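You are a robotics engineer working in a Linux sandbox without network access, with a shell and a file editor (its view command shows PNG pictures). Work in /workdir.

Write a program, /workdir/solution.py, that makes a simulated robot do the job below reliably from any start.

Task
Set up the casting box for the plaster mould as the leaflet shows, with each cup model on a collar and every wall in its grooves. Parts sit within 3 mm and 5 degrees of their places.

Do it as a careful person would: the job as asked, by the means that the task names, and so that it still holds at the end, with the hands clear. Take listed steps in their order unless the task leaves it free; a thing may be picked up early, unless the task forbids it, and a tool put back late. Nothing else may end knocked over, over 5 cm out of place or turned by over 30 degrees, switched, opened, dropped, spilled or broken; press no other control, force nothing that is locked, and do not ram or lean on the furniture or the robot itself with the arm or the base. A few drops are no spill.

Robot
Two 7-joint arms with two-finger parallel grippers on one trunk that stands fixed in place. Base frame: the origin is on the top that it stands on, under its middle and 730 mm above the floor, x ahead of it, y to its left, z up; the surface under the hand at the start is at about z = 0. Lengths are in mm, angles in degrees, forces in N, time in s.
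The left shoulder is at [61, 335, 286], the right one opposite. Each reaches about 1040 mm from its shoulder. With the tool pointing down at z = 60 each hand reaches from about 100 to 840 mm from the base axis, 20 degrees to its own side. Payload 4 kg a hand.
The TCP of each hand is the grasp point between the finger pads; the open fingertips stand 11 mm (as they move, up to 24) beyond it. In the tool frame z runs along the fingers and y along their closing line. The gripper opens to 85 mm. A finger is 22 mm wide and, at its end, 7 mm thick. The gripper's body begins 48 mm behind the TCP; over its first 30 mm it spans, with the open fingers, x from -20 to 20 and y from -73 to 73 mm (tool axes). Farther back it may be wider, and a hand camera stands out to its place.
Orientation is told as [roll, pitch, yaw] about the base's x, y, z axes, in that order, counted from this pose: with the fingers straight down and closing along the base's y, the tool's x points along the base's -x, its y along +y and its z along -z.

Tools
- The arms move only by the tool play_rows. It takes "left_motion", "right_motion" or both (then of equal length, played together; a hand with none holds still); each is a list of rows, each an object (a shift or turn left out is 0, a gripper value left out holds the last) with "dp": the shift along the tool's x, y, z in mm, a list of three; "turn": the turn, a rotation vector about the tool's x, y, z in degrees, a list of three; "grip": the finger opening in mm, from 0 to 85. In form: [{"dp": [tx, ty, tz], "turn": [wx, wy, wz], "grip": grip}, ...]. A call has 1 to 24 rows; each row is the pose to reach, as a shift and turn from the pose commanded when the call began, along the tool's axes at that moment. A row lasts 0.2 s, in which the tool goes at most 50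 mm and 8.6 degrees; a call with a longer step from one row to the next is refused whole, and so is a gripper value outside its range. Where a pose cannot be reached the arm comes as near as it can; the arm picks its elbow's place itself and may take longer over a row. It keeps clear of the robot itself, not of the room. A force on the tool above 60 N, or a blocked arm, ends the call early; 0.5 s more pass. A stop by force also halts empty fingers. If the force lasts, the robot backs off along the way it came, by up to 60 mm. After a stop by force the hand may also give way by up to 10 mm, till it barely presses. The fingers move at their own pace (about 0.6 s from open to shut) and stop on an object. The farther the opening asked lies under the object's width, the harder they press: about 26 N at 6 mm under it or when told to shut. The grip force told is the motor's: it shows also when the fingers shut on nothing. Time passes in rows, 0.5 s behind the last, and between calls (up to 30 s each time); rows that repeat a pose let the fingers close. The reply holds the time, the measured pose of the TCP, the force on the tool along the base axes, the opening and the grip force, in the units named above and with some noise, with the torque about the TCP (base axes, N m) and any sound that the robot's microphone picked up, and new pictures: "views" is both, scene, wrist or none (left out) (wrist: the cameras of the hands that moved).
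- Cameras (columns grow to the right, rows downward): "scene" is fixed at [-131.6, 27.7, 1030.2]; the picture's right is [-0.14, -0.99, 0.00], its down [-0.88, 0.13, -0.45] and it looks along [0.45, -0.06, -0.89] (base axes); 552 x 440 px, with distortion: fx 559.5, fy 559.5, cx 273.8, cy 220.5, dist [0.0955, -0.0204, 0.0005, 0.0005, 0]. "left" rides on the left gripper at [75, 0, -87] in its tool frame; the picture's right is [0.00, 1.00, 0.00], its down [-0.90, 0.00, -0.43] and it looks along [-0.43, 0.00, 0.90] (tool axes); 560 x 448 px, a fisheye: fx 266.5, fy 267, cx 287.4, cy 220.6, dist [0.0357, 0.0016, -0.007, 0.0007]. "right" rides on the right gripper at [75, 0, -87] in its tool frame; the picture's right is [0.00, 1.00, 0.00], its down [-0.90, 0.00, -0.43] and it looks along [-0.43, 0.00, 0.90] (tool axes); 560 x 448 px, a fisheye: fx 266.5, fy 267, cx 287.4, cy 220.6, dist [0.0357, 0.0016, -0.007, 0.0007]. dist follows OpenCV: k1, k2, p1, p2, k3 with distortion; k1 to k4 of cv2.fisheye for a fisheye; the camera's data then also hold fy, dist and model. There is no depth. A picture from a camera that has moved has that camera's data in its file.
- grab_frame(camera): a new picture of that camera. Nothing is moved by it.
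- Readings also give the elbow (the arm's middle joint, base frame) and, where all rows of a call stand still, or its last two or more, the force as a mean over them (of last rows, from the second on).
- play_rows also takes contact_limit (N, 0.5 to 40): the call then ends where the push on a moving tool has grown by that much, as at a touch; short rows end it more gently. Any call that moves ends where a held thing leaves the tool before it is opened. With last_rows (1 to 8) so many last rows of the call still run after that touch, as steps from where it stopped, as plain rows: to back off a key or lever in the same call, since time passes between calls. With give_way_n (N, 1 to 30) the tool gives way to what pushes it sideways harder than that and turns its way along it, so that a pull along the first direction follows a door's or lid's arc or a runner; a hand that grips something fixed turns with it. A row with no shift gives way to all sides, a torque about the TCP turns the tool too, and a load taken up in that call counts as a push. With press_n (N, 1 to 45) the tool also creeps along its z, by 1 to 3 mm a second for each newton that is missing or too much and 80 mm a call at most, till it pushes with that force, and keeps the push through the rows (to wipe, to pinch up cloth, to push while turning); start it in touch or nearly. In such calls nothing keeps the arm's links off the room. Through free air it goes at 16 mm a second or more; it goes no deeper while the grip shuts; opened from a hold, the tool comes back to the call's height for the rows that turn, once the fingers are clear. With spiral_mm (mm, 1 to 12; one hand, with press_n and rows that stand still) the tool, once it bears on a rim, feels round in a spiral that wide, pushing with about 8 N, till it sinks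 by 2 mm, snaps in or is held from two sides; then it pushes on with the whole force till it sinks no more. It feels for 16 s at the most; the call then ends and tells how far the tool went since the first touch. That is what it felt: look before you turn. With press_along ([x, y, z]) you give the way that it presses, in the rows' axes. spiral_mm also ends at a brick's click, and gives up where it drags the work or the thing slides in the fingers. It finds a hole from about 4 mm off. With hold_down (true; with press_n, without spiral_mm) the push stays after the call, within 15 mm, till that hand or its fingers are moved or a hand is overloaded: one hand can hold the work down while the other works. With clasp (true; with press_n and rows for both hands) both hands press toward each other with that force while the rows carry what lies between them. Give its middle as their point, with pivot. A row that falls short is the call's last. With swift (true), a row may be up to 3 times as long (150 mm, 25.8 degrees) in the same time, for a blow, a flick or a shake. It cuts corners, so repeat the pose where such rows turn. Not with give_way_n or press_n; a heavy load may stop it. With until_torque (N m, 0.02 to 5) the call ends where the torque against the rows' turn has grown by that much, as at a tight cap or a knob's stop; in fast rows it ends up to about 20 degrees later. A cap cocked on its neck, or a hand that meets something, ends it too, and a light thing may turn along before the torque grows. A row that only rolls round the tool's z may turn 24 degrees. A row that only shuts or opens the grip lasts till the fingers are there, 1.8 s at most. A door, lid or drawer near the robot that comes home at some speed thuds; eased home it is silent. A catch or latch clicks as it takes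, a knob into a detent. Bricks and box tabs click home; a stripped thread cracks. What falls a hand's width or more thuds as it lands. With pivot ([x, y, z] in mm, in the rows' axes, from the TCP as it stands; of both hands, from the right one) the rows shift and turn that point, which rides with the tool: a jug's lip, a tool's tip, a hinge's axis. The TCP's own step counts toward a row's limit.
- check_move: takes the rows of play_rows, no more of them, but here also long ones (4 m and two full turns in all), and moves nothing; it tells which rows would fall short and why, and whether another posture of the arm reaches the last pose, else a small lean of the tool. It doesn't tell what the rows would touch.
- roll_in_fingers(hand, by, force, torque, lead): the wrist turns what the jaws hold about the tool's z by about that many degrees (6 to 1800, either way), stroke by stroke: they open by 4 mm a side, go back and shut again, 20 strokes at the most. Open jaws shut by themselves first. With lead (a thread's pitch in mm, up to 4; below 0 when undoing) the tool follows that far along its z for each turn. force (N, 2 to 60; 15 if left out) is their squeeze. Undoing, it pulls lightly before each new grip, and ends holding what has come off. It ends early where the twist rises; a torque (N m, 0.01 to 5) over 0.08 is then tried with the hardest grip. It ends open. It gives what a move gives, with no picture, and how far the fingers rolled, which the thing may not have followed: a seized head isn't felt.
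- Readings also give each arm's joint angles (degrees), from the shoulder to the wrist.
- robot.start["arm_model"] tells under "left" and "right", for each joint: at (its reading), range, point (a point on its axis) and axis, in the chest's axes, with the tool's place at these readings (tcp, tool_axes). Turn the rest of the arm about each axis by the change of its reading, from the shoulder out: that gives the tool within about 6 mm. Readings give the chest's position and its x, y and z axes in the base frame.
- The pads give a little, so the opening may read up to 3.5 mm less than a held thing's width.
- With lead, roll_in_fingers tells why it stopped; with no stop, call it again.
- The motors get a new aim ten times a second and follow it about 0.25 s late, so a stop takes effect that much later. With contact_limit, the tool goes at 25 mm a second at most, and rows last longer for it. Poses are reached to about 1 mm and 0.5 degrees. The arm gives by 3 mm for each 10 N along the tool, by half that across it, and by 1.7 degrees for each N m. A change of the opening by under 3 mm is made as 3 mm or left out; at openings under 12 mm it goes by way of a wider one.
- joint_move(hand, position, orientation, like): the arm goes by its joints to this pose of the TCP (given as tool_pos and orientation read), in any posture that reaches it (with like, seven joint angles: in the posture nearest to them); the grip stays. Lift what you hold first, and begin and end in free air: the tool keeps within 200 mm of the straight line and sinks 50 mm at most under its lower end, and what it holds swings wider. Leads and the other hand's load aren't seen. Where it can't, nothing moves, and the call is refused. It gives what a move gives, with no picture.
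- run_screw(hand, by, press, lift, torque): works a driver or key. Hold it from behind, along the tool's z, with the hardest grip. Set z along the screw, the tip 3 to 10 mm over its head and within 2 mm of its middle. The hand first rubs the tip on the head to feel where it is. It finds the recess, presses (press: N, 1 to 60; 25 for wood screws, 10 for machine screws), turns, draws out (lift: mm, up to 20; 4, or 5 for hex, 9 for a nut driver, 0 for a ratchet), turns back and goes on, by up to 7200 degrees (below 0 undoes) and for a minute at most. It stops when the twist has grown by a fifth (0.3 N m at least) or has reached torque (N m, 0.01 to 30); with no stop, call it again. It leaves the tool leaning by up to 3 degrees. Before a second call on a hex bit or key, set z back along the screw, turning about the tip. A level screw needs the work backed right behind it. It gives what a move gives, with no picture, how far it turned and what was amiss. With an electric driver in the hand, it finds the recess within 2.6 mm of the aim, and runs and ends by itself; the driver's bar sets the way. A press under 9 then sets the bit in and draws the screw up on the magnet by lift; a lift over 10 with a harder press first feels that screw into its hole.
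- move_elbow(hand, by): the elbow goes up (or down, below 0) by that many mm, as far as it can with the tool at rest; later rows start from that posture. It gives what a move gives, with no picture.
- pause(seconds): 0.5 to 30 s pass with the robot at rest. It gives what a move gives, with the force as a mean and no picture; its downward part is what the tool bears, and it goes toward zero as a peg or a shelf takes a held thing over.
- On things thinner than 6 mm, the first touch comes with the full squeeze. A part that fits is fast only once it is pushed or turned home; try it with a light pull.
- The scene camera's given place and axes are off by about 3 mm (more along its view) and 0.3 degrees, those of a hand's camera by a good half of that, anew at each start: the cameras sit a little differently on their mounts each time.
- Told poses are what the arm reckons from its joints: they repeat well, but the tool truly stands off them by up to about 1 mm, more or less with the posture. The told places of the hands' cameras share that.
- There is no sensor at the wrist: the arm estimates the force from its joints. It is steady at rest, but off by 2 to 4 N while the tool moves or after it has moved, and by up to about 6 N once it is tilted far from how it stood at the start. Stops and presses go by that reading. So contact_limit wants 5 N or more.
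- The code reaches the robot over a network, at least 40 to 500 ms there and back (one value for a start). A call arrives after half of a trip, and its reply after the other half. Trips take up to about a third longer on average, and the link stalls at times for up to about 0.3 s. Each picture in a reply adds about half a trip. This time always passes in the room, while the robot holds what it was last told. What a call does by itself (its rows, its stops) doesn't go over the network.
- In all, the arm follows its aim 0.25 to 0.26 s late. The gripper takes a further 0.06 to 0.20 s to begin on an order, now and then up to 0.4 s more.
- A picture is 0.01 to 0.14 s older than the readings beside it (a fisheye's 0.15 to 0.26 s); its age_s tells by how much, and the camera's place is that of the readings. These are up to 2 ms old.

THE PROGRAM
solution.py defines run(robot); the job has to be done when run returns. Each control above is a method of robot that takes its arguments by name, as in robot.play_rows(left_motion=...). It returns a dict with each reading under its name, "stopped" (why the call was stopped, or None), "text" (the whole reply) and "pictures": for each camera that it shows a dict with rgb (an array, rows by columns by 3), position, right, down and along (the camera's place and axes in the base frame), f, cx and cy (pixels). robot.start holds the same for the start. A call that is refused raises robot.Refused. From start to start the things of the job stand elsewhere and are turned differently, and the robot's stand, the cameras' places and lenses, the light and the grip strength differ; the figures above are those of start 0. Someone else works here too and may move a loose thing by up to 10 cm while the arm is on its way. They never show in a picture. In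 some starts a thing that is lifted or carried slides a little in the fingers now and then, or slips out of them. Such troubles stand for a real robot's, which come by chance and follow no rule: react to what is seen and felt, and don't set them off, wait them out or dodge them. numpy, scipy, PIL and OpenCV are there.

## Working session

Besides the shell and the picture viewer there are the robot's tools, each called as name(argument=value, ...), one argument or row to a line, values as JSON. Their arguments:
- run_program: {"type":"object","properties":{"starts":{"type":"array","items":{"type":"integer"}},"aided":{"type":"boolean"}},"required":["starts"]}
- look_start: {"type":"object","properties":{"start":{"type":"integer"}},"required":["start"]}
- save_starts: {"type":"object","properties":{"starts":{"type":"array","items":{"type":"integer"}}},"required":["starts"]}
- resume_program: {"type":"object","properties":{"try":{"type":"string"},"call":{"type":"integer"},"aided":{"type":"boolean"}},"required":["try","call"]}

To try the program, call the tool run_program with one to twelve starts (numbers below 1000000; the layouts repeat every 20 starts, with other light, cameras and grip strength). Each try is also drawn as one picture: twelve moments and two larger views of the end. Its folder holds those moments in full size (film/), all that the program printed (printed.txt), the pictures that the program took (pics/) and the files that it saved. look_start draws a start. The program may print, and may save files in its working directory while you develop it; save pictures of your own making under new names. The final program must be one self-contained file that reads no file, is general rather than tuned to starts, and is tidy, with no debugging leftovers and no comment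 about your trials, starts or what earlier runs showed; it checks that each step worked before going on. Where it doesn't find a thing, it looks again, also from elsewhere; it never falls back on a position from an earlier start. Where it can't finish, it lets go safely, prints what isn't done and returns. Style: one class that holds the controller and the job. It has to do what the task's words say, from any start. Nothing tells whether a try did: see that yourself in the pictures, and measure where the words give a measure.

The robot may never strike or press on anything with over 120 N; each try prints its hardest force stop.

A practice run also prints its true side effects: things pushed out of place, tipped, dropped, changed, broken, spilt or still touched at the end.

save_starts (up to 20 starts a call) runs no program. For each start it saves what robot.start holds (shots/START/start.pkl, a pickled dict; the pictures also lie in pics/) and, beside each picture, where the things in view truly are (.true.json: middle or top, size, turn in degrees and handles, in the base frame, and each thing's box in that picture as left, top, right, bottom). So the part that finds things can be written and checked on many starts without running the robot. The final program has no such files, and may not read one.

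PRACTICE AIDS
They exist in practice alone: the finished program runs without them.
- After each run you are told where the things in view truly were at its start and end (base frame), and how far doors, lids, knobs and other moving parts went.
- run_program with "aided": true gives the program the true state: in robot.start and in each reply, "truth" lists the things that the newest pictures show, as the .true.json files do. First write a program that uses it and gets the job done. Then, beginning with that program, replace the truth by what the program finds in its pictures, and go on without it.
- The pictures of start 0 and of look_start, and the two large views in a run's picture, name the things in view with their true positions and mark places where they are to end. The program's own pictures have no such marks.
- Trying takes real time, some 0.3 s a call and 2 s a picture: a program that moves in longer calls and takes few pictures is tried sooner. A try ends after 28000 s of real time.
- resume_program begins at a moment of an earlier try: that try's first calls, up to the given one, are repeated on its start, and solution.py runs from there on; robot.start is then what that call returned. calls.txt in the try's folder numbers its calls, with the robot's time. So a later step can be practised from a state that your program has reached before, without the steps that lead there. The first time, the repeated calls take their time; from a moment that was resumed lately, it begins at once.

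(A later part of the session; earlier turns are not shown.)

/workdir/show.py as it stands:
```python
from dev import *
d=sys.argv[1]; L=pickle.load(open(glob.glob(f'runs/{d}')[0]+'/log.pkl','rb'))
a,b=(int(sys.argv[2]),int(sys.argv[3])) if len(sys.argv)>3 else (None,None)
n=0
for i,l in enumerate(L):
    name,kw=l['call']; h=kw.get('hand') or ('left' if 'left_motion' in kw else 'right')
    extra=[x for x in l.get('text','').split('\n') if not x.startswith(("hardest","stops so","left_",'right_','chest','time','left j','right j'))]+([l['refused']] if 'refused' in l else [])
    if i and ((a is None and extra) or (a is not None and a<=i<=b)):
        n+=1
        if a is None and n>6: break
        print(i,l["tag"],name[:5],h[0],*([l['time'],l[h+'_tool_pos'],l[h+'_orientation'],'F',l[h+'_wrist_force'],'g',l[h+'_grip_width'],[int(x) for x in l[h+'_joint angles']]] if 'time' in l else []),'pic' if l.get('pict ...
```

run_program(
  starts=[10,14,17,18],
)

```text
start 10: the program ran to its end; ended at 1797 s after 564 calls; force stops 0; side effects: none; picture: runs/029_start10/film.png
truly, at the start (base frame, mm): casting base middle [255.0, 20.0, 35.0], turned 28.0 degrees; model collar middle [441.0, -356.0, 19.0], turned 7.0 degrees; cup model middle [170.0, -360.0, 26.0], turned 123.0 degrees; model collar middle [226.0, -251.0, 19.0], turned -32.0 degrees; cup model middle [332.0, -374.0, 32.0], turned -4.0 degrees; corner post middle [350.0, -180.0, 68.0], turned -98.0 degrees; corner post middle [350.0, -265.0, 68.0], turned -93.0 degrees; corner post middle [435.0, -180.0, 68.0], turned 2.0 degrees; corner post middle [435.0, -265.0, 68.0], turned 7.0 degrees; long wall middle [435.0, 305.0, 66.0], turned -90.0 degrees; long wall middle [375.0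, 305.0, 66.0], turned -90.0 degrees; short wall middle [315.0, 305.0, 66.0], turned -90.0 degrees; short wall middle [255.0, 305.0, 66.0], turned -90.0 degrees; tie bar middle [465.0, 125.0, 19.0], turned -92.0 degrees; tie bar middle [465.0, -55.0, 19.0], turned -88.0 degrees; wall holder middle [345.0, 305.0, 28.0], turned -90.0 degrees
truly, at the end (base frame, mm): casting base middle [254.0, 20.0, 35.0], turned 28.0 degrees; model collar middle [290.0, 39.0, 39.0], turned -145.0 degrees; cup model middle [217.0, 2.0, 70.0], turned -146.0 degrees; model collar middle [218.0, 2.0, 37.0], turned -4.0 degrees; cup model middle [290.0, 39.0, 66.0], turned -14.0 degrees; corner post middle [139.0, 28.0, 73.0], turned -62.0 degrees; corner post middle [368.0, 12.0, 78.0], turned 118.0 degrees; corner post middle [195.0, -79.0, 74.0], turned 28.0 degrees; corner post middle [312.0, 119.0, 77.0], turned -152.0 degrees; long wall middle [225.0, 73.0, 73.0], turned -153.0 degrees; long wall middle [281.0, -33.0, 74.0], turned -152.0 degrees; short wall middle [339.0, 66.0, 75.0], turned -62.0 degrees; short wall middle [168.0, -25.0, 71.0], turned -62.0 degrees; tie bar middle [164.0, -26.0, 121.0], turned 117.0 degrees; tie bar middle [341.0, 66.0, 124.0], turned -62.0 degrees; blue t-shirt middle [329.0, -577.0, 30.0], its own corners (two of the hem, then the upper outer ends) [[249.0, -580.0, 1.0], [321.0, -572.0, 1.0], [377.0, -674.0, 1.0], [273.0, -499.0, 1.0]], the middle of its top edge [412.0, -598.0, 5.0], 20% lying open
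39 grip post: All toppled post [ 320. -156.] 14
59 grip grey cup: All toppled grey cup [ 324. -154.] 14
168 release red cup: no grey cup is to be had.
185 grip grey cup: the grey cup has to be gripped anew.
303 grip post: the post has to be gripped anew.
304 put back: it found no way there; nothing moved.
339 approach post: a post is not where it was.
351 check: no post is to be had.
359 approach post: the post has moved.
376 grip post: the post has to be gripped anew.
564 check: All parts are in their places.
real 1366 cpu 330 calls 565 pics 190

start 14: the program ran to its end; ended at 1018 s after 397 calls; force stops 0; side effects: none; picture: runs/029_start14/film.png
truly, at the start (base frame, mm): casting base middle [292.0, 120.0, 36.0], turned 92.0 degrees; model collar middle [260.0, -80.0, 19.0], turned -90.0 degrees; cup model middle [287.0, -260.0, 38.0], turned -63.0 degrees; model collar middle [179.0, -163.0, 7.0], turned -103.0 degrees; cup model middle [498.0, -179.0, 32.0], turned 122.0 degrees; corner post middle [350.0, -80.0, 68.0], turned -98.0 degrees; corner post middle [350.0, -165.0, 68.0], turned -93.0 degrees; corner post middle [435.0, -80.0, 68.0], turned 2.0 degrees; corner post middle [435.0, -165.0, 68.0], turned 7.0 degrees; long wall middle [435.0, 405.0, 66.0], turned -90.0 degrees; long wall middle [375.0, 405.0, 66.0], turned -90.0 degrees; short wall middle [315.0, 405.0, 66.0], turned -90.0 degrees; short wall middle [255.0, 405.0, 66.0], turned -90.0 degrees; tie bar middle [465.0, 225.0, 19.0], turned -92.0 degrees; tie bar middle [465.0, 45.0, 19.0], turned -88.0 degrees; mould board middle [360.0, 115.0, 6.0], turned -90.0 degrees
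truly, at the end (base frame, mm): casting base middle [292.0, 120.0, 36.0], turned 92.0 degrees; model collar middle [291.0, 161.0, 39.0], turned 121.0 degrees; cup model middle [293.0, 80.0, 72.0], turned -19.0 degrees; model collar middle [293.0, 80.0, 39.0], turned -56.0 degrees; cup model middle [290.0, 161.0, 66.0], turned -41.0 degrees; corner post middle [350.0, 219.0, 77.0], turned -179.0 degrees; corner post middle [355.0, 23.0, 77.0], turned 92.0 degrees; corner post middle [235.0, 21.0, 77.0], turned 2.0 degrees; corner post middle [230.0, 216.0, 77.0], turned -89.0 degrees; long wall middle [352.0, 122.0, 74.0], turned -88.0 degrees; long wall middle [233.0, 118.0, 74.0], turned -88.0 degrees; short wall middle [295.0, 22.0, 74.0], turned 1.0 degrees; short wall middle [290.0, 218.0, 74.0], turned -179.0 degrees; tie bar middle [295.0, 20.0, 124.0], turned 1.0 degrees; tie bar middle [290.0, 219.0, 124.0], turned 1.0 degrees; blue t-shirt middle [328.0, -476.0, 32.0], its own corners (two of the hem, then the upper outer ends) [[249.0, -480.0, 1.0], [321.0, -472.0, 1.0], [377.0, -574.0, 1.0], [273.0, -399.0, 1.0]], the middle of its top edge [412.0, -498.0, 5.0], 20% lying open
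38 grip post: Setback the right hand fell short: its way is barred
50 approach grey cup: Setback the grey cup is not where it was
124 approach grey cup: the grey cup has moved.
185 grip post: the post has slipped out of the fingers.
397 check: All parts are in their places.
real 838 cpu 158 calls 398 pics 140

start 17: the program ran to its end; ended at 934 s after 300 calls; force stops 0; side effects: none; picture: runs/029_start17/film.png
truly, at the start (base frame, mm): casting base middle [310.0, 15.0, 36.0], turned 104.0 degrees; model collar middle [265.0, -202.0, 19.0], turned 88.0 degrees; cup model middle [192.0, -376.0, 33.0], turned 180.0 degrees; model collar middle [218.0, -294.0, 19.0], turned -149.0 degrees; cup model middle [371.0, -349.0, 32.0], turned -73.0 degrees; corner post middle [349.0, -194.0, 68.0], turned -98.0 degrees; corner post middle [349.0, -279.0, 68.0], turned -93.0 degrees; corner post middle [434.0, -194.0, 68.0], turned 2.0 degrees; corner post middle [434.0, -279.0, 68.0], turned 7.0 degrees; long wall middle [437.0, 291.0, 66.0], turned -90.0 degrees; long wall middle [377.0, 291.0, 66.0], turned -90.0 degrees; short wall middle [317.0, 291.0, 66.0], turned -90.0 degrees; short wall middle [257.0, 292.0, 66.0], turned -90.0 degrees; tie bar middle [466.0, 110.0, 19.0], turned -92.0 degrees; tie bar middle [465.0, -70.0, 19.0], turned -88.0 degrees; mould board middle [360.0, 1.0, 6.0], turned -90.0 degrees
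truly, at the end (base frame, mm): casting base middle [310.0, 15.0, 36.0], turned 104.0 degrees; model collar middle [300.0, 55.0, 39.0], turned 117.0 degrees; cup model middle [320.0, -25.0, 72.0], turned -40.0 degrees; model collar middle [320.0, -25.0, 39.0], turned -75.0 degrees; cup model middle [300.0, 55.0, 66.0], turned -59.0 degrees; corner post middle [446.0, -122.0, 25.0], turned -6.0 degrees; corner post middle [344.0, 125.0, 77.0], turned -166.0 degrees; corner post middle [276.0, -94.0, 77.0], turned 14.0 degrees; corner post middle [392.0, -65.0, 77.0], turned 104.0 degrees; long wall middle [437.0, 291.0, 66.0], turned -90.0 degrees; long wall middle [377.0, 291.0, 66.0], turned -90.0 degrees; short wall middle [317.0, 291.0, 66.0], turned -90.0 degrees; short wall middle [257.0, 292.0, 66.0], turned -90.0 degrees; tie bar middle [466.0, 110.0, 19.0], turned -92.0 degrees; tie bar middle [475.0, -67.0, 19.0], turned -80.0 degrees; blue t-shirt middle [328.0, -576.0, 32.0], its own corners (two of the hem, then the upper outer ends) [[249.0, -580.0, 1.0], [321.0, -572.0, 1.0], [377.0, -674.0, 1.0], [273.0, -499.0, 1.0]], the middle of its top edge [412.0, -598.0, 5.0], 20% lying open
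40 grip post: All toppled post [ 354. -174.] 15
53 approach red cup: Setback the red cup is not where it was
80 approach collar: a red cup is not where it was.
231 grip post: the post has to be gripped anew.
260 grip post: the post has to be gripped anew.
261 put back: it found no way there; nothing moved.
279 search: no post is to be had.
283 search: no post is to be had.
287 search: no post is to be had.
291 search: no post is to be had.
295 search: no post is to be had.
299 search: no post is to be had.
300 search: Not done: post, long wall, long wall, short wall, short wall, tie bar, tie bar.
real 773 cpu 212 calls 301 pics 104

start 18: the program ran to its end; ended at 2494 s after 458 calls; force stops 0; side effects: none; picture: runs/029_start18/film.png
truly, at the start (base frame, mm): casting base middle [267.0, 51.0, 36.0], turned -47.0 degrees; model collar middle [264.0, -179.0, 19.0], turned -78.0 degrees; cup model middle [316.0, -359.0, 38.0], turned -19.0 degrees; model collar middle [201.0, -261.0, 16.0], turned -176.0 degrees; cup model middle [392.0, -351.0, 32.0], turned 38.0 degrees; corner post middle [348.0, -166.0, 68.0], turned -97.0 degrees; corner post middle [349.0, -251.0, 68.0], turned -92.0 degrees; corner post middle [433.0, -165.0, 68.0], turned 3.0 degrees; corner post middle [434.0, -250.0, 68.0], turned 8.0 degrees; long wall middle [429.0, 319.0, 66.0], turned -89.0 degrees; long wall middle [369.0, 319.0, 66.0], turned -89.0 degrees; short wall middle [309.0, 318.0, 66.0], turned -89.0 degrees; short wall middle [249.0, 318.0, 66.0], turned -89.0 degrees; tie bar middle [461.0, 140.0, 19.0], turned -91.0 degrees; tie bar middle [447.0, -61.0, 19.0], turned 90.0 degrees; mould board middle [357.0, 29.0, 6.0], turned -89.0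 degrees
truly, at the end (base frame, mm): casting base middle [267.0, 51.0, 36.0], turned -47.0 degrees; model collar middle [296.0, 21.0, 39.0], turned -35.0 degrees; cup model middle [240.0, 82.0, 72.0], turned 69.0 degrees; model collar middle [240.0, 81.0, 39.0], turned 136.0 degrees; cup model middle [406.0, -411.0, 22.0], turned -121.0 degrees; corner post middle [352.0, -152.0, 25.0], turned -168.0 degrees; corner post middle [349.0, -251.0, 68.0], turned -92.0 degrees; corner post middle [433.0, -165.0, 68.0], turned 3.0 degrees; corner post middle [434.0, -250.0, 68.0], turned 8.0 degrees; long wall middle [429.0, 319.0, 66.0], turned -89.0 degrees; long wall middle [369.0, 319.0, 66.0], turned -89.0 degrees; short wall middle [309.0, 318.0, 66.0], turned -89.0 degrees; short wall middle [249.0, 318.0, 66.0], turned -89.0 degrees; tie bar middle [461.0, 140.0, 19.0], turned -91.0 degrees; tie bar middle [447.0, -61.0, 19.0], turned 90.0 degrees; blue t-shirt middle [328.0, -576.0, 32.0], its own corners (two of the hem, then the upper outer ends) [[249.0, -580.0, 1.0], [321.0, -572.0, 1.0], [377.0, -674.0, 1.0], [273.0, -499.0, 1.0]], the middle of its top edge [412.0, -598.0, 5.0], 20% lying open
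39 grip post: All toppled post [ 352. -140.] 13
60 grip grey cup: All toppled grey cup [ 406. -334.] 1
167 release red cup: no grey cup is to be had.
203 approach grey cup: a grey cup is not where it was.
240 check: no grey cup is to be had.
275 approach grey cup: a grey cup is not where it was.
312 check: no grey cup is to be had.
347 approach grey cup: the grey cup is not where it was.
386 check: no grey cup is to be had.
420 approach grey cup: a grey cup is not where it was.
457 check: no grey cup is to be had.
458 check: Not done: grey cup, post, post, post, post, long wall, long wall, short wall, short wall, tie bar, tie bar.
real 1802 cpu 719 calls 459 pics 160
```

```bash
cd /workdir && awk -F'[][]' '$2>=222 && $2<=280' runs/029_start17/log.txt | cut -c1-140 | head -24; python show.py 029_start17 231 241 | cut -c1-200; grep "found grey\|gone grey\|other" runs/029_start18/log.txt | head -8
```

```text
[225] part [ 0.13 -0.1   0.1  -0.56  0.02 -0.26] 0.68 173
[225] part [ 0.24  0.27 -1.24 -0.12 -0.06 -0.46] 0.7 344
[227] part [-1.15 -2.36  2.07 -1.3   0.62 -0.09] 0.56 176
[227] part [ 1.24 -0.29 -2.23 -0.32 -0.66 -0.56] 0.61 519
[228] grip [-0.62 -2.82 -0.31 -1.8   0.12 -0.05] 25.9
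[231] held [-1.02  0.06 -2.33 -0.05  1.57 -0.  ] 0.57 0.59
[231] Setback: the post has to be gripped anew.
[248] base [ 0.26 -0.06  1.13  0.17 -0.4  -0.11] 0.81 717
[248] found post [ 410.58 -257.32   25.14] 90 0.74
[254] part [  0.26   0.35   1.13   0.35  -0.05 -90.83] 0.68 173
[254] part [ -0.48  -0.01   0.25  -0.83   0.96 -90.44] 0.7 344
[256] part [  0.39  -0.65  -0.83  -1.38   0.36 179.34] 0.64 177
[256] part [  0.02   0.45   0.12  -0.03  -0.35 178.86] 0.65 530
[257] grip [ 0.16  0.59 -0.34  0.14 -0.72  0.07] 25.9
[260] held [-0.24 -0.12  0.05  0.03 -0.11 -0.02] 0.58 0.59
[260] Setback: the post has to be gripped anew.
[261] Setback: it found no way there; nothing moved.
[279] base [-0.11 -0.08 -0.03 -0.02  0.04 -0.08] 0.82 466
[279] gone tie bar [465.28 -69.41  11.39] 0.0 494
[279] found tie bar [475.13 -67.49  11.77] 0 0.81
[279] found post [ 442.42 -164.38   25.25] 90 0.7
[279] Setback: no post is to be had.
231 grip post play_ r 625.3 [354.4, -234.3, 180.5] [0.2, -45.8, 90.1] F [0.2, 0.3, -3.3] g 25.9 [-25, 23, -2, 127, -47, 61, -31] pic 
232 put back joint r 630.9 [282.3, -164.5, 193.0] [-4.9, -45.8, 112.0] F [-0.7, -0.1, -4.2] g 25.9 [-17, 19, -9, 132, -45, 59, -26]  
233 put back joint r 637.5 [324.5, -285.0, 276.7] [23.0, 38.2, 103.3] F [-1.5, -2.2, 0.2] g 25.9 [28, 22, -9, 101, 24, 95, -129]  
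234 put back joint r 638.9 [430.5, -224.2, 243.0] [0.4, 45.4, 90.4] F [-1.5, -3.0, 0.5] g 25.9 [42, 33, 1, 90, 31, 89, -140]  
235 put back play_ r 640.2 [430.2, -224.7, 138.5] [-0.1, 45.3, 90.0] F [-0.9, -2.9, 1.0] g 25.9 [43, 42, 2, 96, 32, 76, -148]  
236 put back play_ r 643.5 [430.4, -224.2, 113.4] [0.0, 45.2, 90.0] F [-1.8, -2.4, 2.8] g 25.9 [43, 45, 3, 96, 32, 73, -149]  stopped in row 14 (right hand): the force on the tool changed by as much a
237 put back play_ r 644.5 [430.4, -224.2, 113.4] [0.0, 45.2, 90.0] F [-1.6, -2.6, 2.7] g 35.5 [43, 45, 3, 96, 32, 73, -149]  heard: thud
238 put back play_ r 645.9 [429.4, -181.4, 155.6] [0.0, 45.1, 90.1] F [-1.5, -3.2, 1.1] g 35.5 [46, 43, 2, 89, 29, 82, -147]  
239 search play_ r 646.7 [429.9, -181.5, 176.0] [0.0, 45.1, 90.0] F [-2.3, -2.2, 2.6] g 35.5 [46, 42, 2, 88, 29, 84, -145]  
240 search play_ r 647.9 [429.9, -181.7, 175.6] [0.0, 45.2, 90.0] F [-2.2, -2.4, 2.5] g 85.2 [46, 42, 2, 88, 29, 84, -145]  
241 search joint r 650.8 [379.9, -240.1, 179.9] [0.2, 0.0, 90.1] F [-0.7, 0.4, 0.5] g 85.2 [14, 13, -1, 117, 0, 49, -105]  
[26] found grey cup [ 391.7  -351.27   12.14] 0 0.71
[200] found grey cup [ 410.07 -427.71   -0.04] 0 0.53
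[203] other grey cup [ 410.07 -427.71   -0.04] 0.3 94
[207] gone grey cup [ 410.07 -427.71   -0.04] 0.35 200
[272] found grey cup [ 409.8  -429.26   -0.01] 0 0.74
[275] other grey cup [ 409.8  -429.26   -0.01] 0.29 95
[279] gone grey cup [ 409.8  -429.26   -0.01] 0.34 192
[343] found grey cup [ 421.71 -411.98   23.31] 88 0.71
```

```bash
cd /workdir && ls && wc -l src/*.py && cat mk.sh && cat devtail.py
```

```text
cache
cam.py
contacts.pkl
dev.py
devtail.py
dims.py
ed.py
held.pkl
heldset.py
jm.py
kin.py
mk.sh
mv.py
pic.py
pics
probe_drop.py
probe_topple.py
replay.py
runs
sheet.py
shots
show.py
showlog.py
sim.py
solution.py
src
src_bak_016
src_bak_023
src_bak_026
start0
t1.py
t10.py
t11.py
t12.py
t13.py
t14.py
t15.py
t16.py
t17.py
t18.py
t19.py
t2.py
t20.py
t21.py
t22.py
t23.py
t24.py
t25.py
t26.py
t27.py
t28.py
t29.py
t3.py
t30.py
t31.py
t4.py
t5.py
t6.py
t7.py
t8.py
t9.py
view
walls.pkl
wallset.py
  142 src/a_geometry.py
  192 src/b_shapes.py
  221 src/c_vision.py
  196 src/d_search.py
  129 src/e_arm.py
   81 src/f_plan.py
  665 src/g_job.py
 1626 total
#!/bin/bash
cd /workdir; cat src/*.py devtail.py > solution.py; python -c "import ast;ast.parse(open('solution.py').read())" && wc -l solution.py


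import pickle as _pickle, time as _time, traceback as _tb
_LOG=[]; _TAG=['']
def NOTE(tag): _TAG[0]=tag
def DEBUG(*a): print(*a)
class _Recorder:
    def __init__(s,robot):
        s._r=robot; s.start=robot.start; s.Refused=robot.Refused; _LOG.append(dict(robot.start,tag='start',call=('start',{})))
    def __getattr__(s,name):
        def call(**kw):
            try: r=getattr(s._r,name)(**kw)
            except s.Refused as e:
                _LOG.append(dict(pictures={},refused=str(e),tag=_TAG[0],call=(name,kw))); raise
            _LOG.append(dict(r,tag=_TAG[0],call=(name,kw))); return r
        return call
_run=run
def run(robot):
    np.set_printoptions(precision=2,suppress=True,linewidth=200)
    t,c=_time.time(),_time.process_time()
    global print
    out=open('log.txt','w'); import builtins; _print=builtins.print
    def print(*a):
        _print(f'[{len(_LOG)-1}]',*a,file=out,flush=True)
        if str(a[0]).startswith(('Setback','WRONG','Not','All')): _print(len(_LOG)-1,_TAG[0]+':',' '.join(map(str,a)).replace('Setback: ','')[:110])
    try: _run(_Recorder(robot))
    except Exception as e: _tb.print_exc(file=out); _print('FAILED',len(_LOG)-1,_TAG[0],repr(e)[:200])
    finally:
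        out.close(); _pickle.dump(_LOG,open('log.pkl','wb'))
        _print('real',round(_time.time()-t),'cpu',round(_time.process_time()-c),'calls',len(_LOG),'pics',sum(len(l.get('pictures',{})) for l in _LOG))
```

```bash
cd /workdir && cat src/a_geometry.py src/b_shapes.py
```

```text
"""Sets up the casting box: collars, cup models, corner posts, walls and tie bars, in the leaflet's order.

Every part is found by fitting a model of its edges to the pictures of the hand cameras. Poses are 4 x 4
matrices; lengths are in mm and angles in degrees. A part's frame lies in the middle of its underside.
"""
from collections import Counter
from functools import lru_cache
from itertools import cycle, product
from types import SimpleNamespace as Record

import cv2
import numpy as np
from scipy.ndimage import gaussian_filter1d
from scipy.spatial import ConvexHull
from scipy.spatial.transform import Rotation

HANDS = ("left", "right")
SIDES = {"left": 1, "right": -1}
UP = np.array([0.0, 0.0, 1.0])
TOOL_DOWN = np.diag([-1.0, 1.0, -1.0, 1.0])


# ---------------------------------------------------------------- poses and convex solids

def shift(x=0.0, y=0.0, z=0.0):
    pose = np.eye(4)
    pose[:3, 3] = x, y, z
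    return pose


def turn(x=0.0, y=0.0, z=0.0):
    """The pose of a rotation vector."""
    pose = np.eye(4)
    pose[:3, :3] = cv2.Rodrigues(np.radians([x, y, z]))[0]
    return pose


def inverse(pose):
    result = np.eye(4)
    result[:3, :3] = pose[:3, :3].T
    result[:3, 3] = -pose[:3, :3].T @ pose[:3, 3]
    return result


def carry(pose, points):
    return np.asarray(points, float) @ pose[:3, :3].T + pose[:3, 3]


def rotation_of(pose):
    return Rotation.from_matrix(pose[:3, :3]).as_rotvec(degrees=True)


def nudged(pose, step):
    """The pose after a shift and a turn along its own axes."""
    return pose @ shift(*step[:3]) @ turn(*step[3:])


def step_between(start, end):
    relative = inverse(start) @ end
    return np.r_[relative[:3, 3], rotation_of(relative)]


def row_of(start, end):
    step = step_between(start, end)
    return {"dp": step[:3].tolist(), "turn": step[3:].tolist()}


def between(start, end, share):
    return nudged(start, share * step_between(start, end))


def unit(vectors):
    return vectors / (np.linalg.norm(vectors, axis=-1, keepdims=True) + 1e-12)


def tilt_of(pose):
    return np.degrees(np.arccos(np.clip(pose[2, 2], -1, 1)))


def yaw_of(pose):
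    return np.degrees(np.arctan2(pose[1, 0], pose[0, 0]))


def solid(corners, bevels=()):
    """The convex body round some points, as planes whose normals point outward.

    Bevels are the normals of further planes that touch it, to make distances from an edge truer.
    """
    corners = np.asarray(corners, float)
    planes = np.unique(ConvexHull(corners).equations.round(5), axis=0)
    planes = np.vstack([planes, *[np.r_[normal, -(corners @ normal).max()] for normal in map(unit, np.array(bevels))]])
    middle = (corners.min(0) + corners.max(0)) / 2
    return Record(corners=corners, normals=planes[:, :3], offsets=planes[:, 3], middle=middle,
                  radius=np.linalg.norm(corners - middle, axis=1).max())


def box(xs, ys, zs, bevels=()):
    return solid(list(product(xs, ys, zs)), bevels)


def revolved(profile, x=0.0, y=0.0):
    angles = np.radians(np.arange(0, 360, 22.5))
    return solid([(x + r * np.cos(a), y + r * np.sin(a), z) for r, z in profile for a in angles])


def gap(body, points):
    """How far the points lie outside the solid; never too much, and below 0 inside it."""
    return (points @ body.normals.T + body.offsets).max(axis=-1)


def crosses(body, points, eye, margin):
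    """Which sight lines from the points to the eye pass through the solid, grown by the margin."""
    height = points @ body.normals.T + body.offsets - margin
    rise = (eye - points) @ body.normals.T
    share = -height / np.where(np.abs(rise) < 1e-9, 1e-9, rise)
    enters = np.where(rise < -1e-9, share, 0.0).max(axis=1)
    leaves = np.where(rise >= -1e-9, share, 1.0).min(axis=1)
    return np.maximum(enters, 0.0) < np.minimum(leaves, 1.0)


def skin(body, spacing):
    """Points spread over the surface of a solid."""
    low, high = body.corners.min(0), body.corners.max(0)
    axes = [np.linspace(a, b, int((b - a) / spacing) + 2) for a, b in zip(low, high)]
    points = np.stack(np.meshgrid(*axes), -1).reshape(-1, 3)
    heights = points @ body.normals.T + body.offsets
    depth = heights.max(axis=1)
    points = points - depth[:, None] * body.normals[heights.argmax(axis=1)]
    keep = (np.abs(depth) < 0.55 * spacing) & (gap(body, points) < 0.5)
    return np.vstack([body.corners, points[keep]])


def clearances(points, obstacles, enough):
    """The least distance from the points to each of the (pose, solid) obstacles, up to what is enough."""
    low, high = points.min(0), points.max(0)
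    least = np.full(len(obstacles), float(enough))
    for index, (pose, body) in enumerate(obstacles):
        middle = carry(pose, body.middle)
        if np.linalg.norm(middle - np.clip(middle, low, high)) < body.radius + enough:
            near = points[((points - middle) ** 2).sum(axis=1) < (body.radius + enough) ** 2]
            least[index] = gap(body, carry(inverse(pose), near)).min(initial=enough)
    return least

# ---------------------------------------------------------------- the parts and the hand

BOARD = Record(length=840.0, width=300.0, top=12.0)
BASE = Record(length=250.0, width=174.0, top=20.0, floor=9.0, socket=27.3, socket_x=97.4, socket_y=59.5,
              pin_x=41.0, pin_radius=4.85, pin_top=48.0)
COLLAR = Record(radius=28.0, height=14.0, hole=5.3)
POST = Record(half=13.0, height=97.0, chamfer=2.0, groove=5.0, groove_depth=7.0, pin=-2.0, pin_radius=4.0,
              pin_top=111.0)
WALL = Record(long=182.0, short=106.0, thickness=6.0, height=84.0)
HOLDER = Record(floor=12.0, bay=((-62, 62), (-30, 30), (-12, 21)))
BAR = Record(hole_x=62.0, hole=4.5, end=11.5, height=13.0, half=8.0)
RED_PROFILE = ((23.9, 0), (23.8, 16), (23.2, 24), (21.8, 32), (19.4, 40), (15.5, 47), (13.1, 48), (12.3, 51))
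GREY_PROFILE = ((24, 0), (23.8, 16), (23.3, 22), (20.8, 28), (17.8, 33), (12.3, 36), (9, 37), (8.9, 40))


def line(start, end, spacing):
    """Samples of a straight edge, as rows of place and direction; its very ends are left out."""
    start, end = np.array(start, float), np.array(end, float)
    length = np.linalg.norm(end - start)
    trim = min(1.5, length / 3) / length
    shares = np.linspace(trim, 1 - trim, max(2, round(length / spacing)))[:, None]
    return np.hstack([start + shares * (end - start), np.tile((end - start) / length, (len(shares), 1))])


def loop(corners, z, spacing):
    return np.vstack([line((*a, z), (*b, z), spacing) for a, b in zip(corners, corners[1:] + corners[:1])])


def rectangle(half_x, half_y, x=0.0, y=0.0):
    return [(x - half_x, y - half_y), (x + half_x, y - half_y), (x + half_x, y + half_y), (x - half_x, y + half_y)]


def circle(radius, z, count, x=0.0, y=0.0):
    angles = np.linspace(0, 2 * np.pi, count, endpoint=False)
    cos, sin = np.cos(angles), np.sin(angles)
    return np.column_stack([x + radius * cos, y + radius * sin, z + 0 * cos, -sin, cos, 0 * cos])


def uprights(corners, low, high, spacing):
    return np.vstack([line((*corner, low), (*corner, high), spacing) for corner in corners])


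def flank(profile, spacing, x=0.0, y=0.0):
    """Samples of a turned surface, as rows of axis x, axis y, radius, height and the normal's two parts."""
    rows = []
    for (r0, z0), (r1, z1) in zip(profile, profile[1:]):
        length = np.hypot(r1 - r0, z1 - z0)
        count = max(1, round(length / spacing))
        rows += [(x, y, r0 + share * (r1 - r0), z0 + share * (z1 - z0), (z1 - z0) / length, (r0 - r1) / length)
                 for share in (np.arange(count) + 0.5) / count]
    return np.array(rows)


def shape(solids, edges, tint, period, flanks=(), girth=None, fallen=None, handicap=0.0):
    """A part's model.

    The tint is the logarithm of red over green and of green over blue. The part looks alike, or nearly, when it is
    turned by the period; 0 stands for a round one. The girth is its outline from above, where its edges don't give it.
    Upright and fallen are its rests: poses on the origin, each with its girth and period. The handicap is taken off
    the support of an outline so plain that other things bear out much of it.
    """
    edges, middle = np.vstack(edges), solids[0].middle
    surface = np.vstack([skin(body, max(5.0, body.radius / 20)) for body in solids])
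    upright = Record(pose=np.eye(4), girth=edges if girth is None else np.vstack(girth), period=period)
    return Record(solids=solids, edges=edges, flanks=np.vstack([np.zeros((0, 6)), *flanks]), skin=surface,
                  middle=middle, core=middle + 0.65 * (surface[::1 + len(surface) // 150] - middle),
                  tint=np.array(tint), leeway=0.21 + 0.2 * np.hypot(*tint), period=period, upright=upright,
                  fallen=fallen, handicap=handicap)


def on_its_side(profile, level):
    """The rest of a part that has fallen over, and whose outline then shows on this level."""
    radius, half = profile[0][0], profile[-1][1] / 2
    corners = [(z - half, side * r) for side in (1, -1) for r, z in profile[::side]]
    return Record(pose=shift(-half, 0, radius) @ turn(y=90), girth=loop(corners, level, 2), period=360)


def board_shape():
    x, y = BOARD.length / 2, BOARD.width / 2
    return shape([box((-x, x), (-y, y), (0, BOARD.top))], [loop(rectangle(x, y), BOARD.top, 6)], (0.08, 0.17), 180)


def base_shape():
    x, y = BASE.length / 2, BASE.width / 2
    pin = ((BASE.pin_radius, BASE.top), (BASE.pin_radius, BASE.pin_top))
    top = [loop(rectangle(x, y), BASE.top, 3)]
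    top += [loop(rectangle(BASE.socket / 2, BASE.socket / 2, a * BASE.socket_x, b * BASE.socket_y), BASE.top, 4)
            for a, b in product((-1, 1), repeat=2)]
    pins = [circle(BASE.pin_radius, BASE.pin_top - 1, 12, a * BASE.pin_x) for a in (-1, 1)]
    return shape([box((-x, x), (-y, y), (0, BASE.top))] + [revolved(pin, a * BASE.pin_x) for a in (-1, 1)],
                 [*top, *pins, loop(rectangle(x, y), 0, 8)], (-0.28, -0.05), 180,
                 [flank(pin, 4, a * BASE.pin_x) for a in (-1, 1)], top)


def collar_shape():
    profile = ((COLLAR.radius, 0), (COLLAR.radius, COLLAR.height))
    rims = [circle(radius, z, count) for z in (COLLAR.height, 0) for radius, count in
            ((COLLAR.radius, 72), (COLLAR.hole, 20))]
    return shape([revolved(profile)], rims, (0.11, 0.75), 0, [flank(profile, 3)], rims[:3])


def cup_shape(profile, tint):
    foot, top = circle(*profile[0], 60), circle(*profile[-1], 36)
    return shape([revolved(profile)], [foot, top], tint, 0, [flank(profile, 1.5)], [foot, circle(*profile[2], 60)],
                 on_its_side(profile, profile[0][0]))


def post_shape():
    """The grooves lie in the faces toward +x and +y."""
    h, g, d = POST.half, POST.groove, POST.half - POST.groove_depth
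    top = [(-h, -h), (h, -h), (h, -g), (d, -g), (d, g), (h, g), (h, h), (g, h), (g, d), (-g, d), (-g, h), (-h, h)]
    pin = ((POST.pin_radius, POST.height), (POST.pin_radius, POST.pin_top))
    edges = [loop(top, POST.height, 1.5), loop(rectangle(h, h), POST.chamfer, 1.5),
             uprights(rectangle(h, h), POST.chamfer, POST.height, 4),
             circle(POST.pin_radius, POST.pin_top - 0.7, 12, POST.pin, POST.pin)]
    return shape([box((-h, h), (-h, h), (0, POST.height)), revolved(pin, POST.pin, POST.pin)], edges, (-0.02, -0.02),
                 90, [flank(pin, 3, POST.pin, POST.pin)], [loop(rectangle(h, h), z, 2) for z in (0, POST.height)],
                 on_its_side(((h, 0), (h, POST.height)), 2 * h))


def wall_shape(length, handicap):
    x, y = length / 2, WALL.thickness / 2
    top = [loop(rectangle(x, y), WALL.height, 3)]
    top += [line((a * x, -y, WALL.height), (a * x, y, WALL.height), 0.6) for a in (-1, 1)]
    ends = [uprights(rectangle(x, y), 20, WALL.height, 4)] + [line((a * x, -y, 0), (a * x, y, 0), 1) for a in (-1, 1)]
    return shape([box((-x, x), (-y, y), (0, WALL.height))], top + ends, (-0.03, -0.04), 180, girth=top,
                 handicap=handicap)


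def bar_shape():
    end = ((BAR.end, 0), (BAR.end, BAR.height))
    x = BAR.hole_x - np.sqrt(BAR.end ** 2 - BAR.half ** 2)
    edges = [line((-x, y, z), (x, y, z), 3) for y in (-BAR.half, BAR.half) for z in (0, BAR.height)]
    for side in (-BAR.hole_x, BAR.hole_x):
        rims = np.vstack([circle(BAR.end, z, 36, side) for z in (0, BAR.height)])
        edges += [rims[np.abs(rims[:, 0]) > x + 1], circle(BAR.hole, BAR.height, 20, side)]
    solids = [box((-x, x), (-BAR.half, BAR.half), (0, BAR.height))]
    return shape(solids + [revolved(end, side) for side in (-BAR.hole_x, BAR.hole_x)], edges, (0.77, 0.13), 180)


SHAPES = {"board": board_shape(), "base": base_shape(), "collar": collar_shape(),
          "red cup": cup_shape(RED_PROFILE, (0.45, 0.26)), "grey cup": cup_shape(GREY_PROFILE, (-0.03, -0.07)),
          "post": post_shape(), "long wall": wall_shape(WALL.long, 0.1), "short wall": wall_shape(WALL.short, 0.18),
          "tie bar": bar_shape()}


def solids_of(kind, pose):
    return [(pose, body) for body in SHAPES[kind].solids]


def assembly(parts):
    """The base and the parts that are seated on it, as one shape."""
    base, seated = SHAPES["base"], [(SHAPES[part.kind], part.seat) for part in parts if part.seat is not None]
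    edges = [np.hstack([carry(seat, form.edges[:, :3]), form.edges[:, 3:] @ seat[:3, :3].T]) for form, seat in seated]
    solids = [solid(carry(seat, body.corners)) for form, seat in seated for body in form.solids]
    return Record(edges=np.vstack([base.edges, *edges]), solids=base.solids + solids, flanks=base.flanks, handicap=0.0)


def fingertip(opening):
    """How far the fingertips stand beyond the TCP; they swing on links."""
    return 11.0 + 0.95 * (np.sqrt(57.15 ** 2 - (opening / 2 - 4.9) ** 2) - 43.0)


@lru_cache(maxsize=None)
def hand_shape(opening):
    """The hand in the tool frame. Its camera sees the solids called jaws."""
    g, tip = opening / 2, fingertip(opening)
    elbow = (62.0 + 0.07 * (85 - opening), -87.0 + 0.27 * (85 - opening))
    outer = [(g + 3, tip - 39), (g + 14, tip - 38), (g + 33, tip - 49), (g + 33, tip - 57), (elbow[0] + 7, elbow[1]),
             (elbow[0], elbow[1] - 8), (30, -92)]
    inner = [(g + 1, tip - 46), (g + 16, tip - 46), (21, -80), (5, -80)]
    jaws = [box((-20, 20), (-24, 24), (-102, -50)), box((-20, 20), (-38, 38), (-102, -60))]
    for side in (-1, 1):
        jaws += [box((-11, 11), (side * g, side * (g + 7)), (tip - 40, tip)),
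                 box((-9, 9), (side * (g + 6), side * (g + 14)), (tip - 42, tip - 7)),
                 solid([(x, side * y, z) for y, z in outer for x in (-14, 14)]),
                 solid([(x, side * y, z) for y, z in inner for x in (-20, 20)])]
    body = [revolved(((39, -100), (42, -250))), box((58, 94), (-16, 16), (-116, -84)),
            box((30, 62), (-6, 6), (-128, -100)), box((-59, -35), (-22, 22), (-122, -84)),
            box((30, 80), (-48, 48), (-170, -140))]
    return Record(jaws=jaws, skin=np.vstack([skin(b, 6.0) for b in jaws] + [skin(b, 12.0) for b in body]))


def pads_shape(opening):
    """The edges of the wide open finger pads that the hand's camera sees best, in the tool frame."""
    g, edges = opening / 2 + 0.4, []
    for side in (-1, 1):
        inner, outer = side * g, side * (g + 6.5)
        edges += [line((-7, inner, 11.9), (7, inner, 11.9), 1), line((-11.4, inner, -24), (-11.4, inner, 4), 1.5),
                  line((9.7, inner, 9.85), (9.7, outer, 9.85), 0.5), line((10.7, outer, -2), (10.7, outer, 8), 1)]
    return Record(solids=[], edges=np.vstack(edges), flanks=np.zeros((0, 6)))
```

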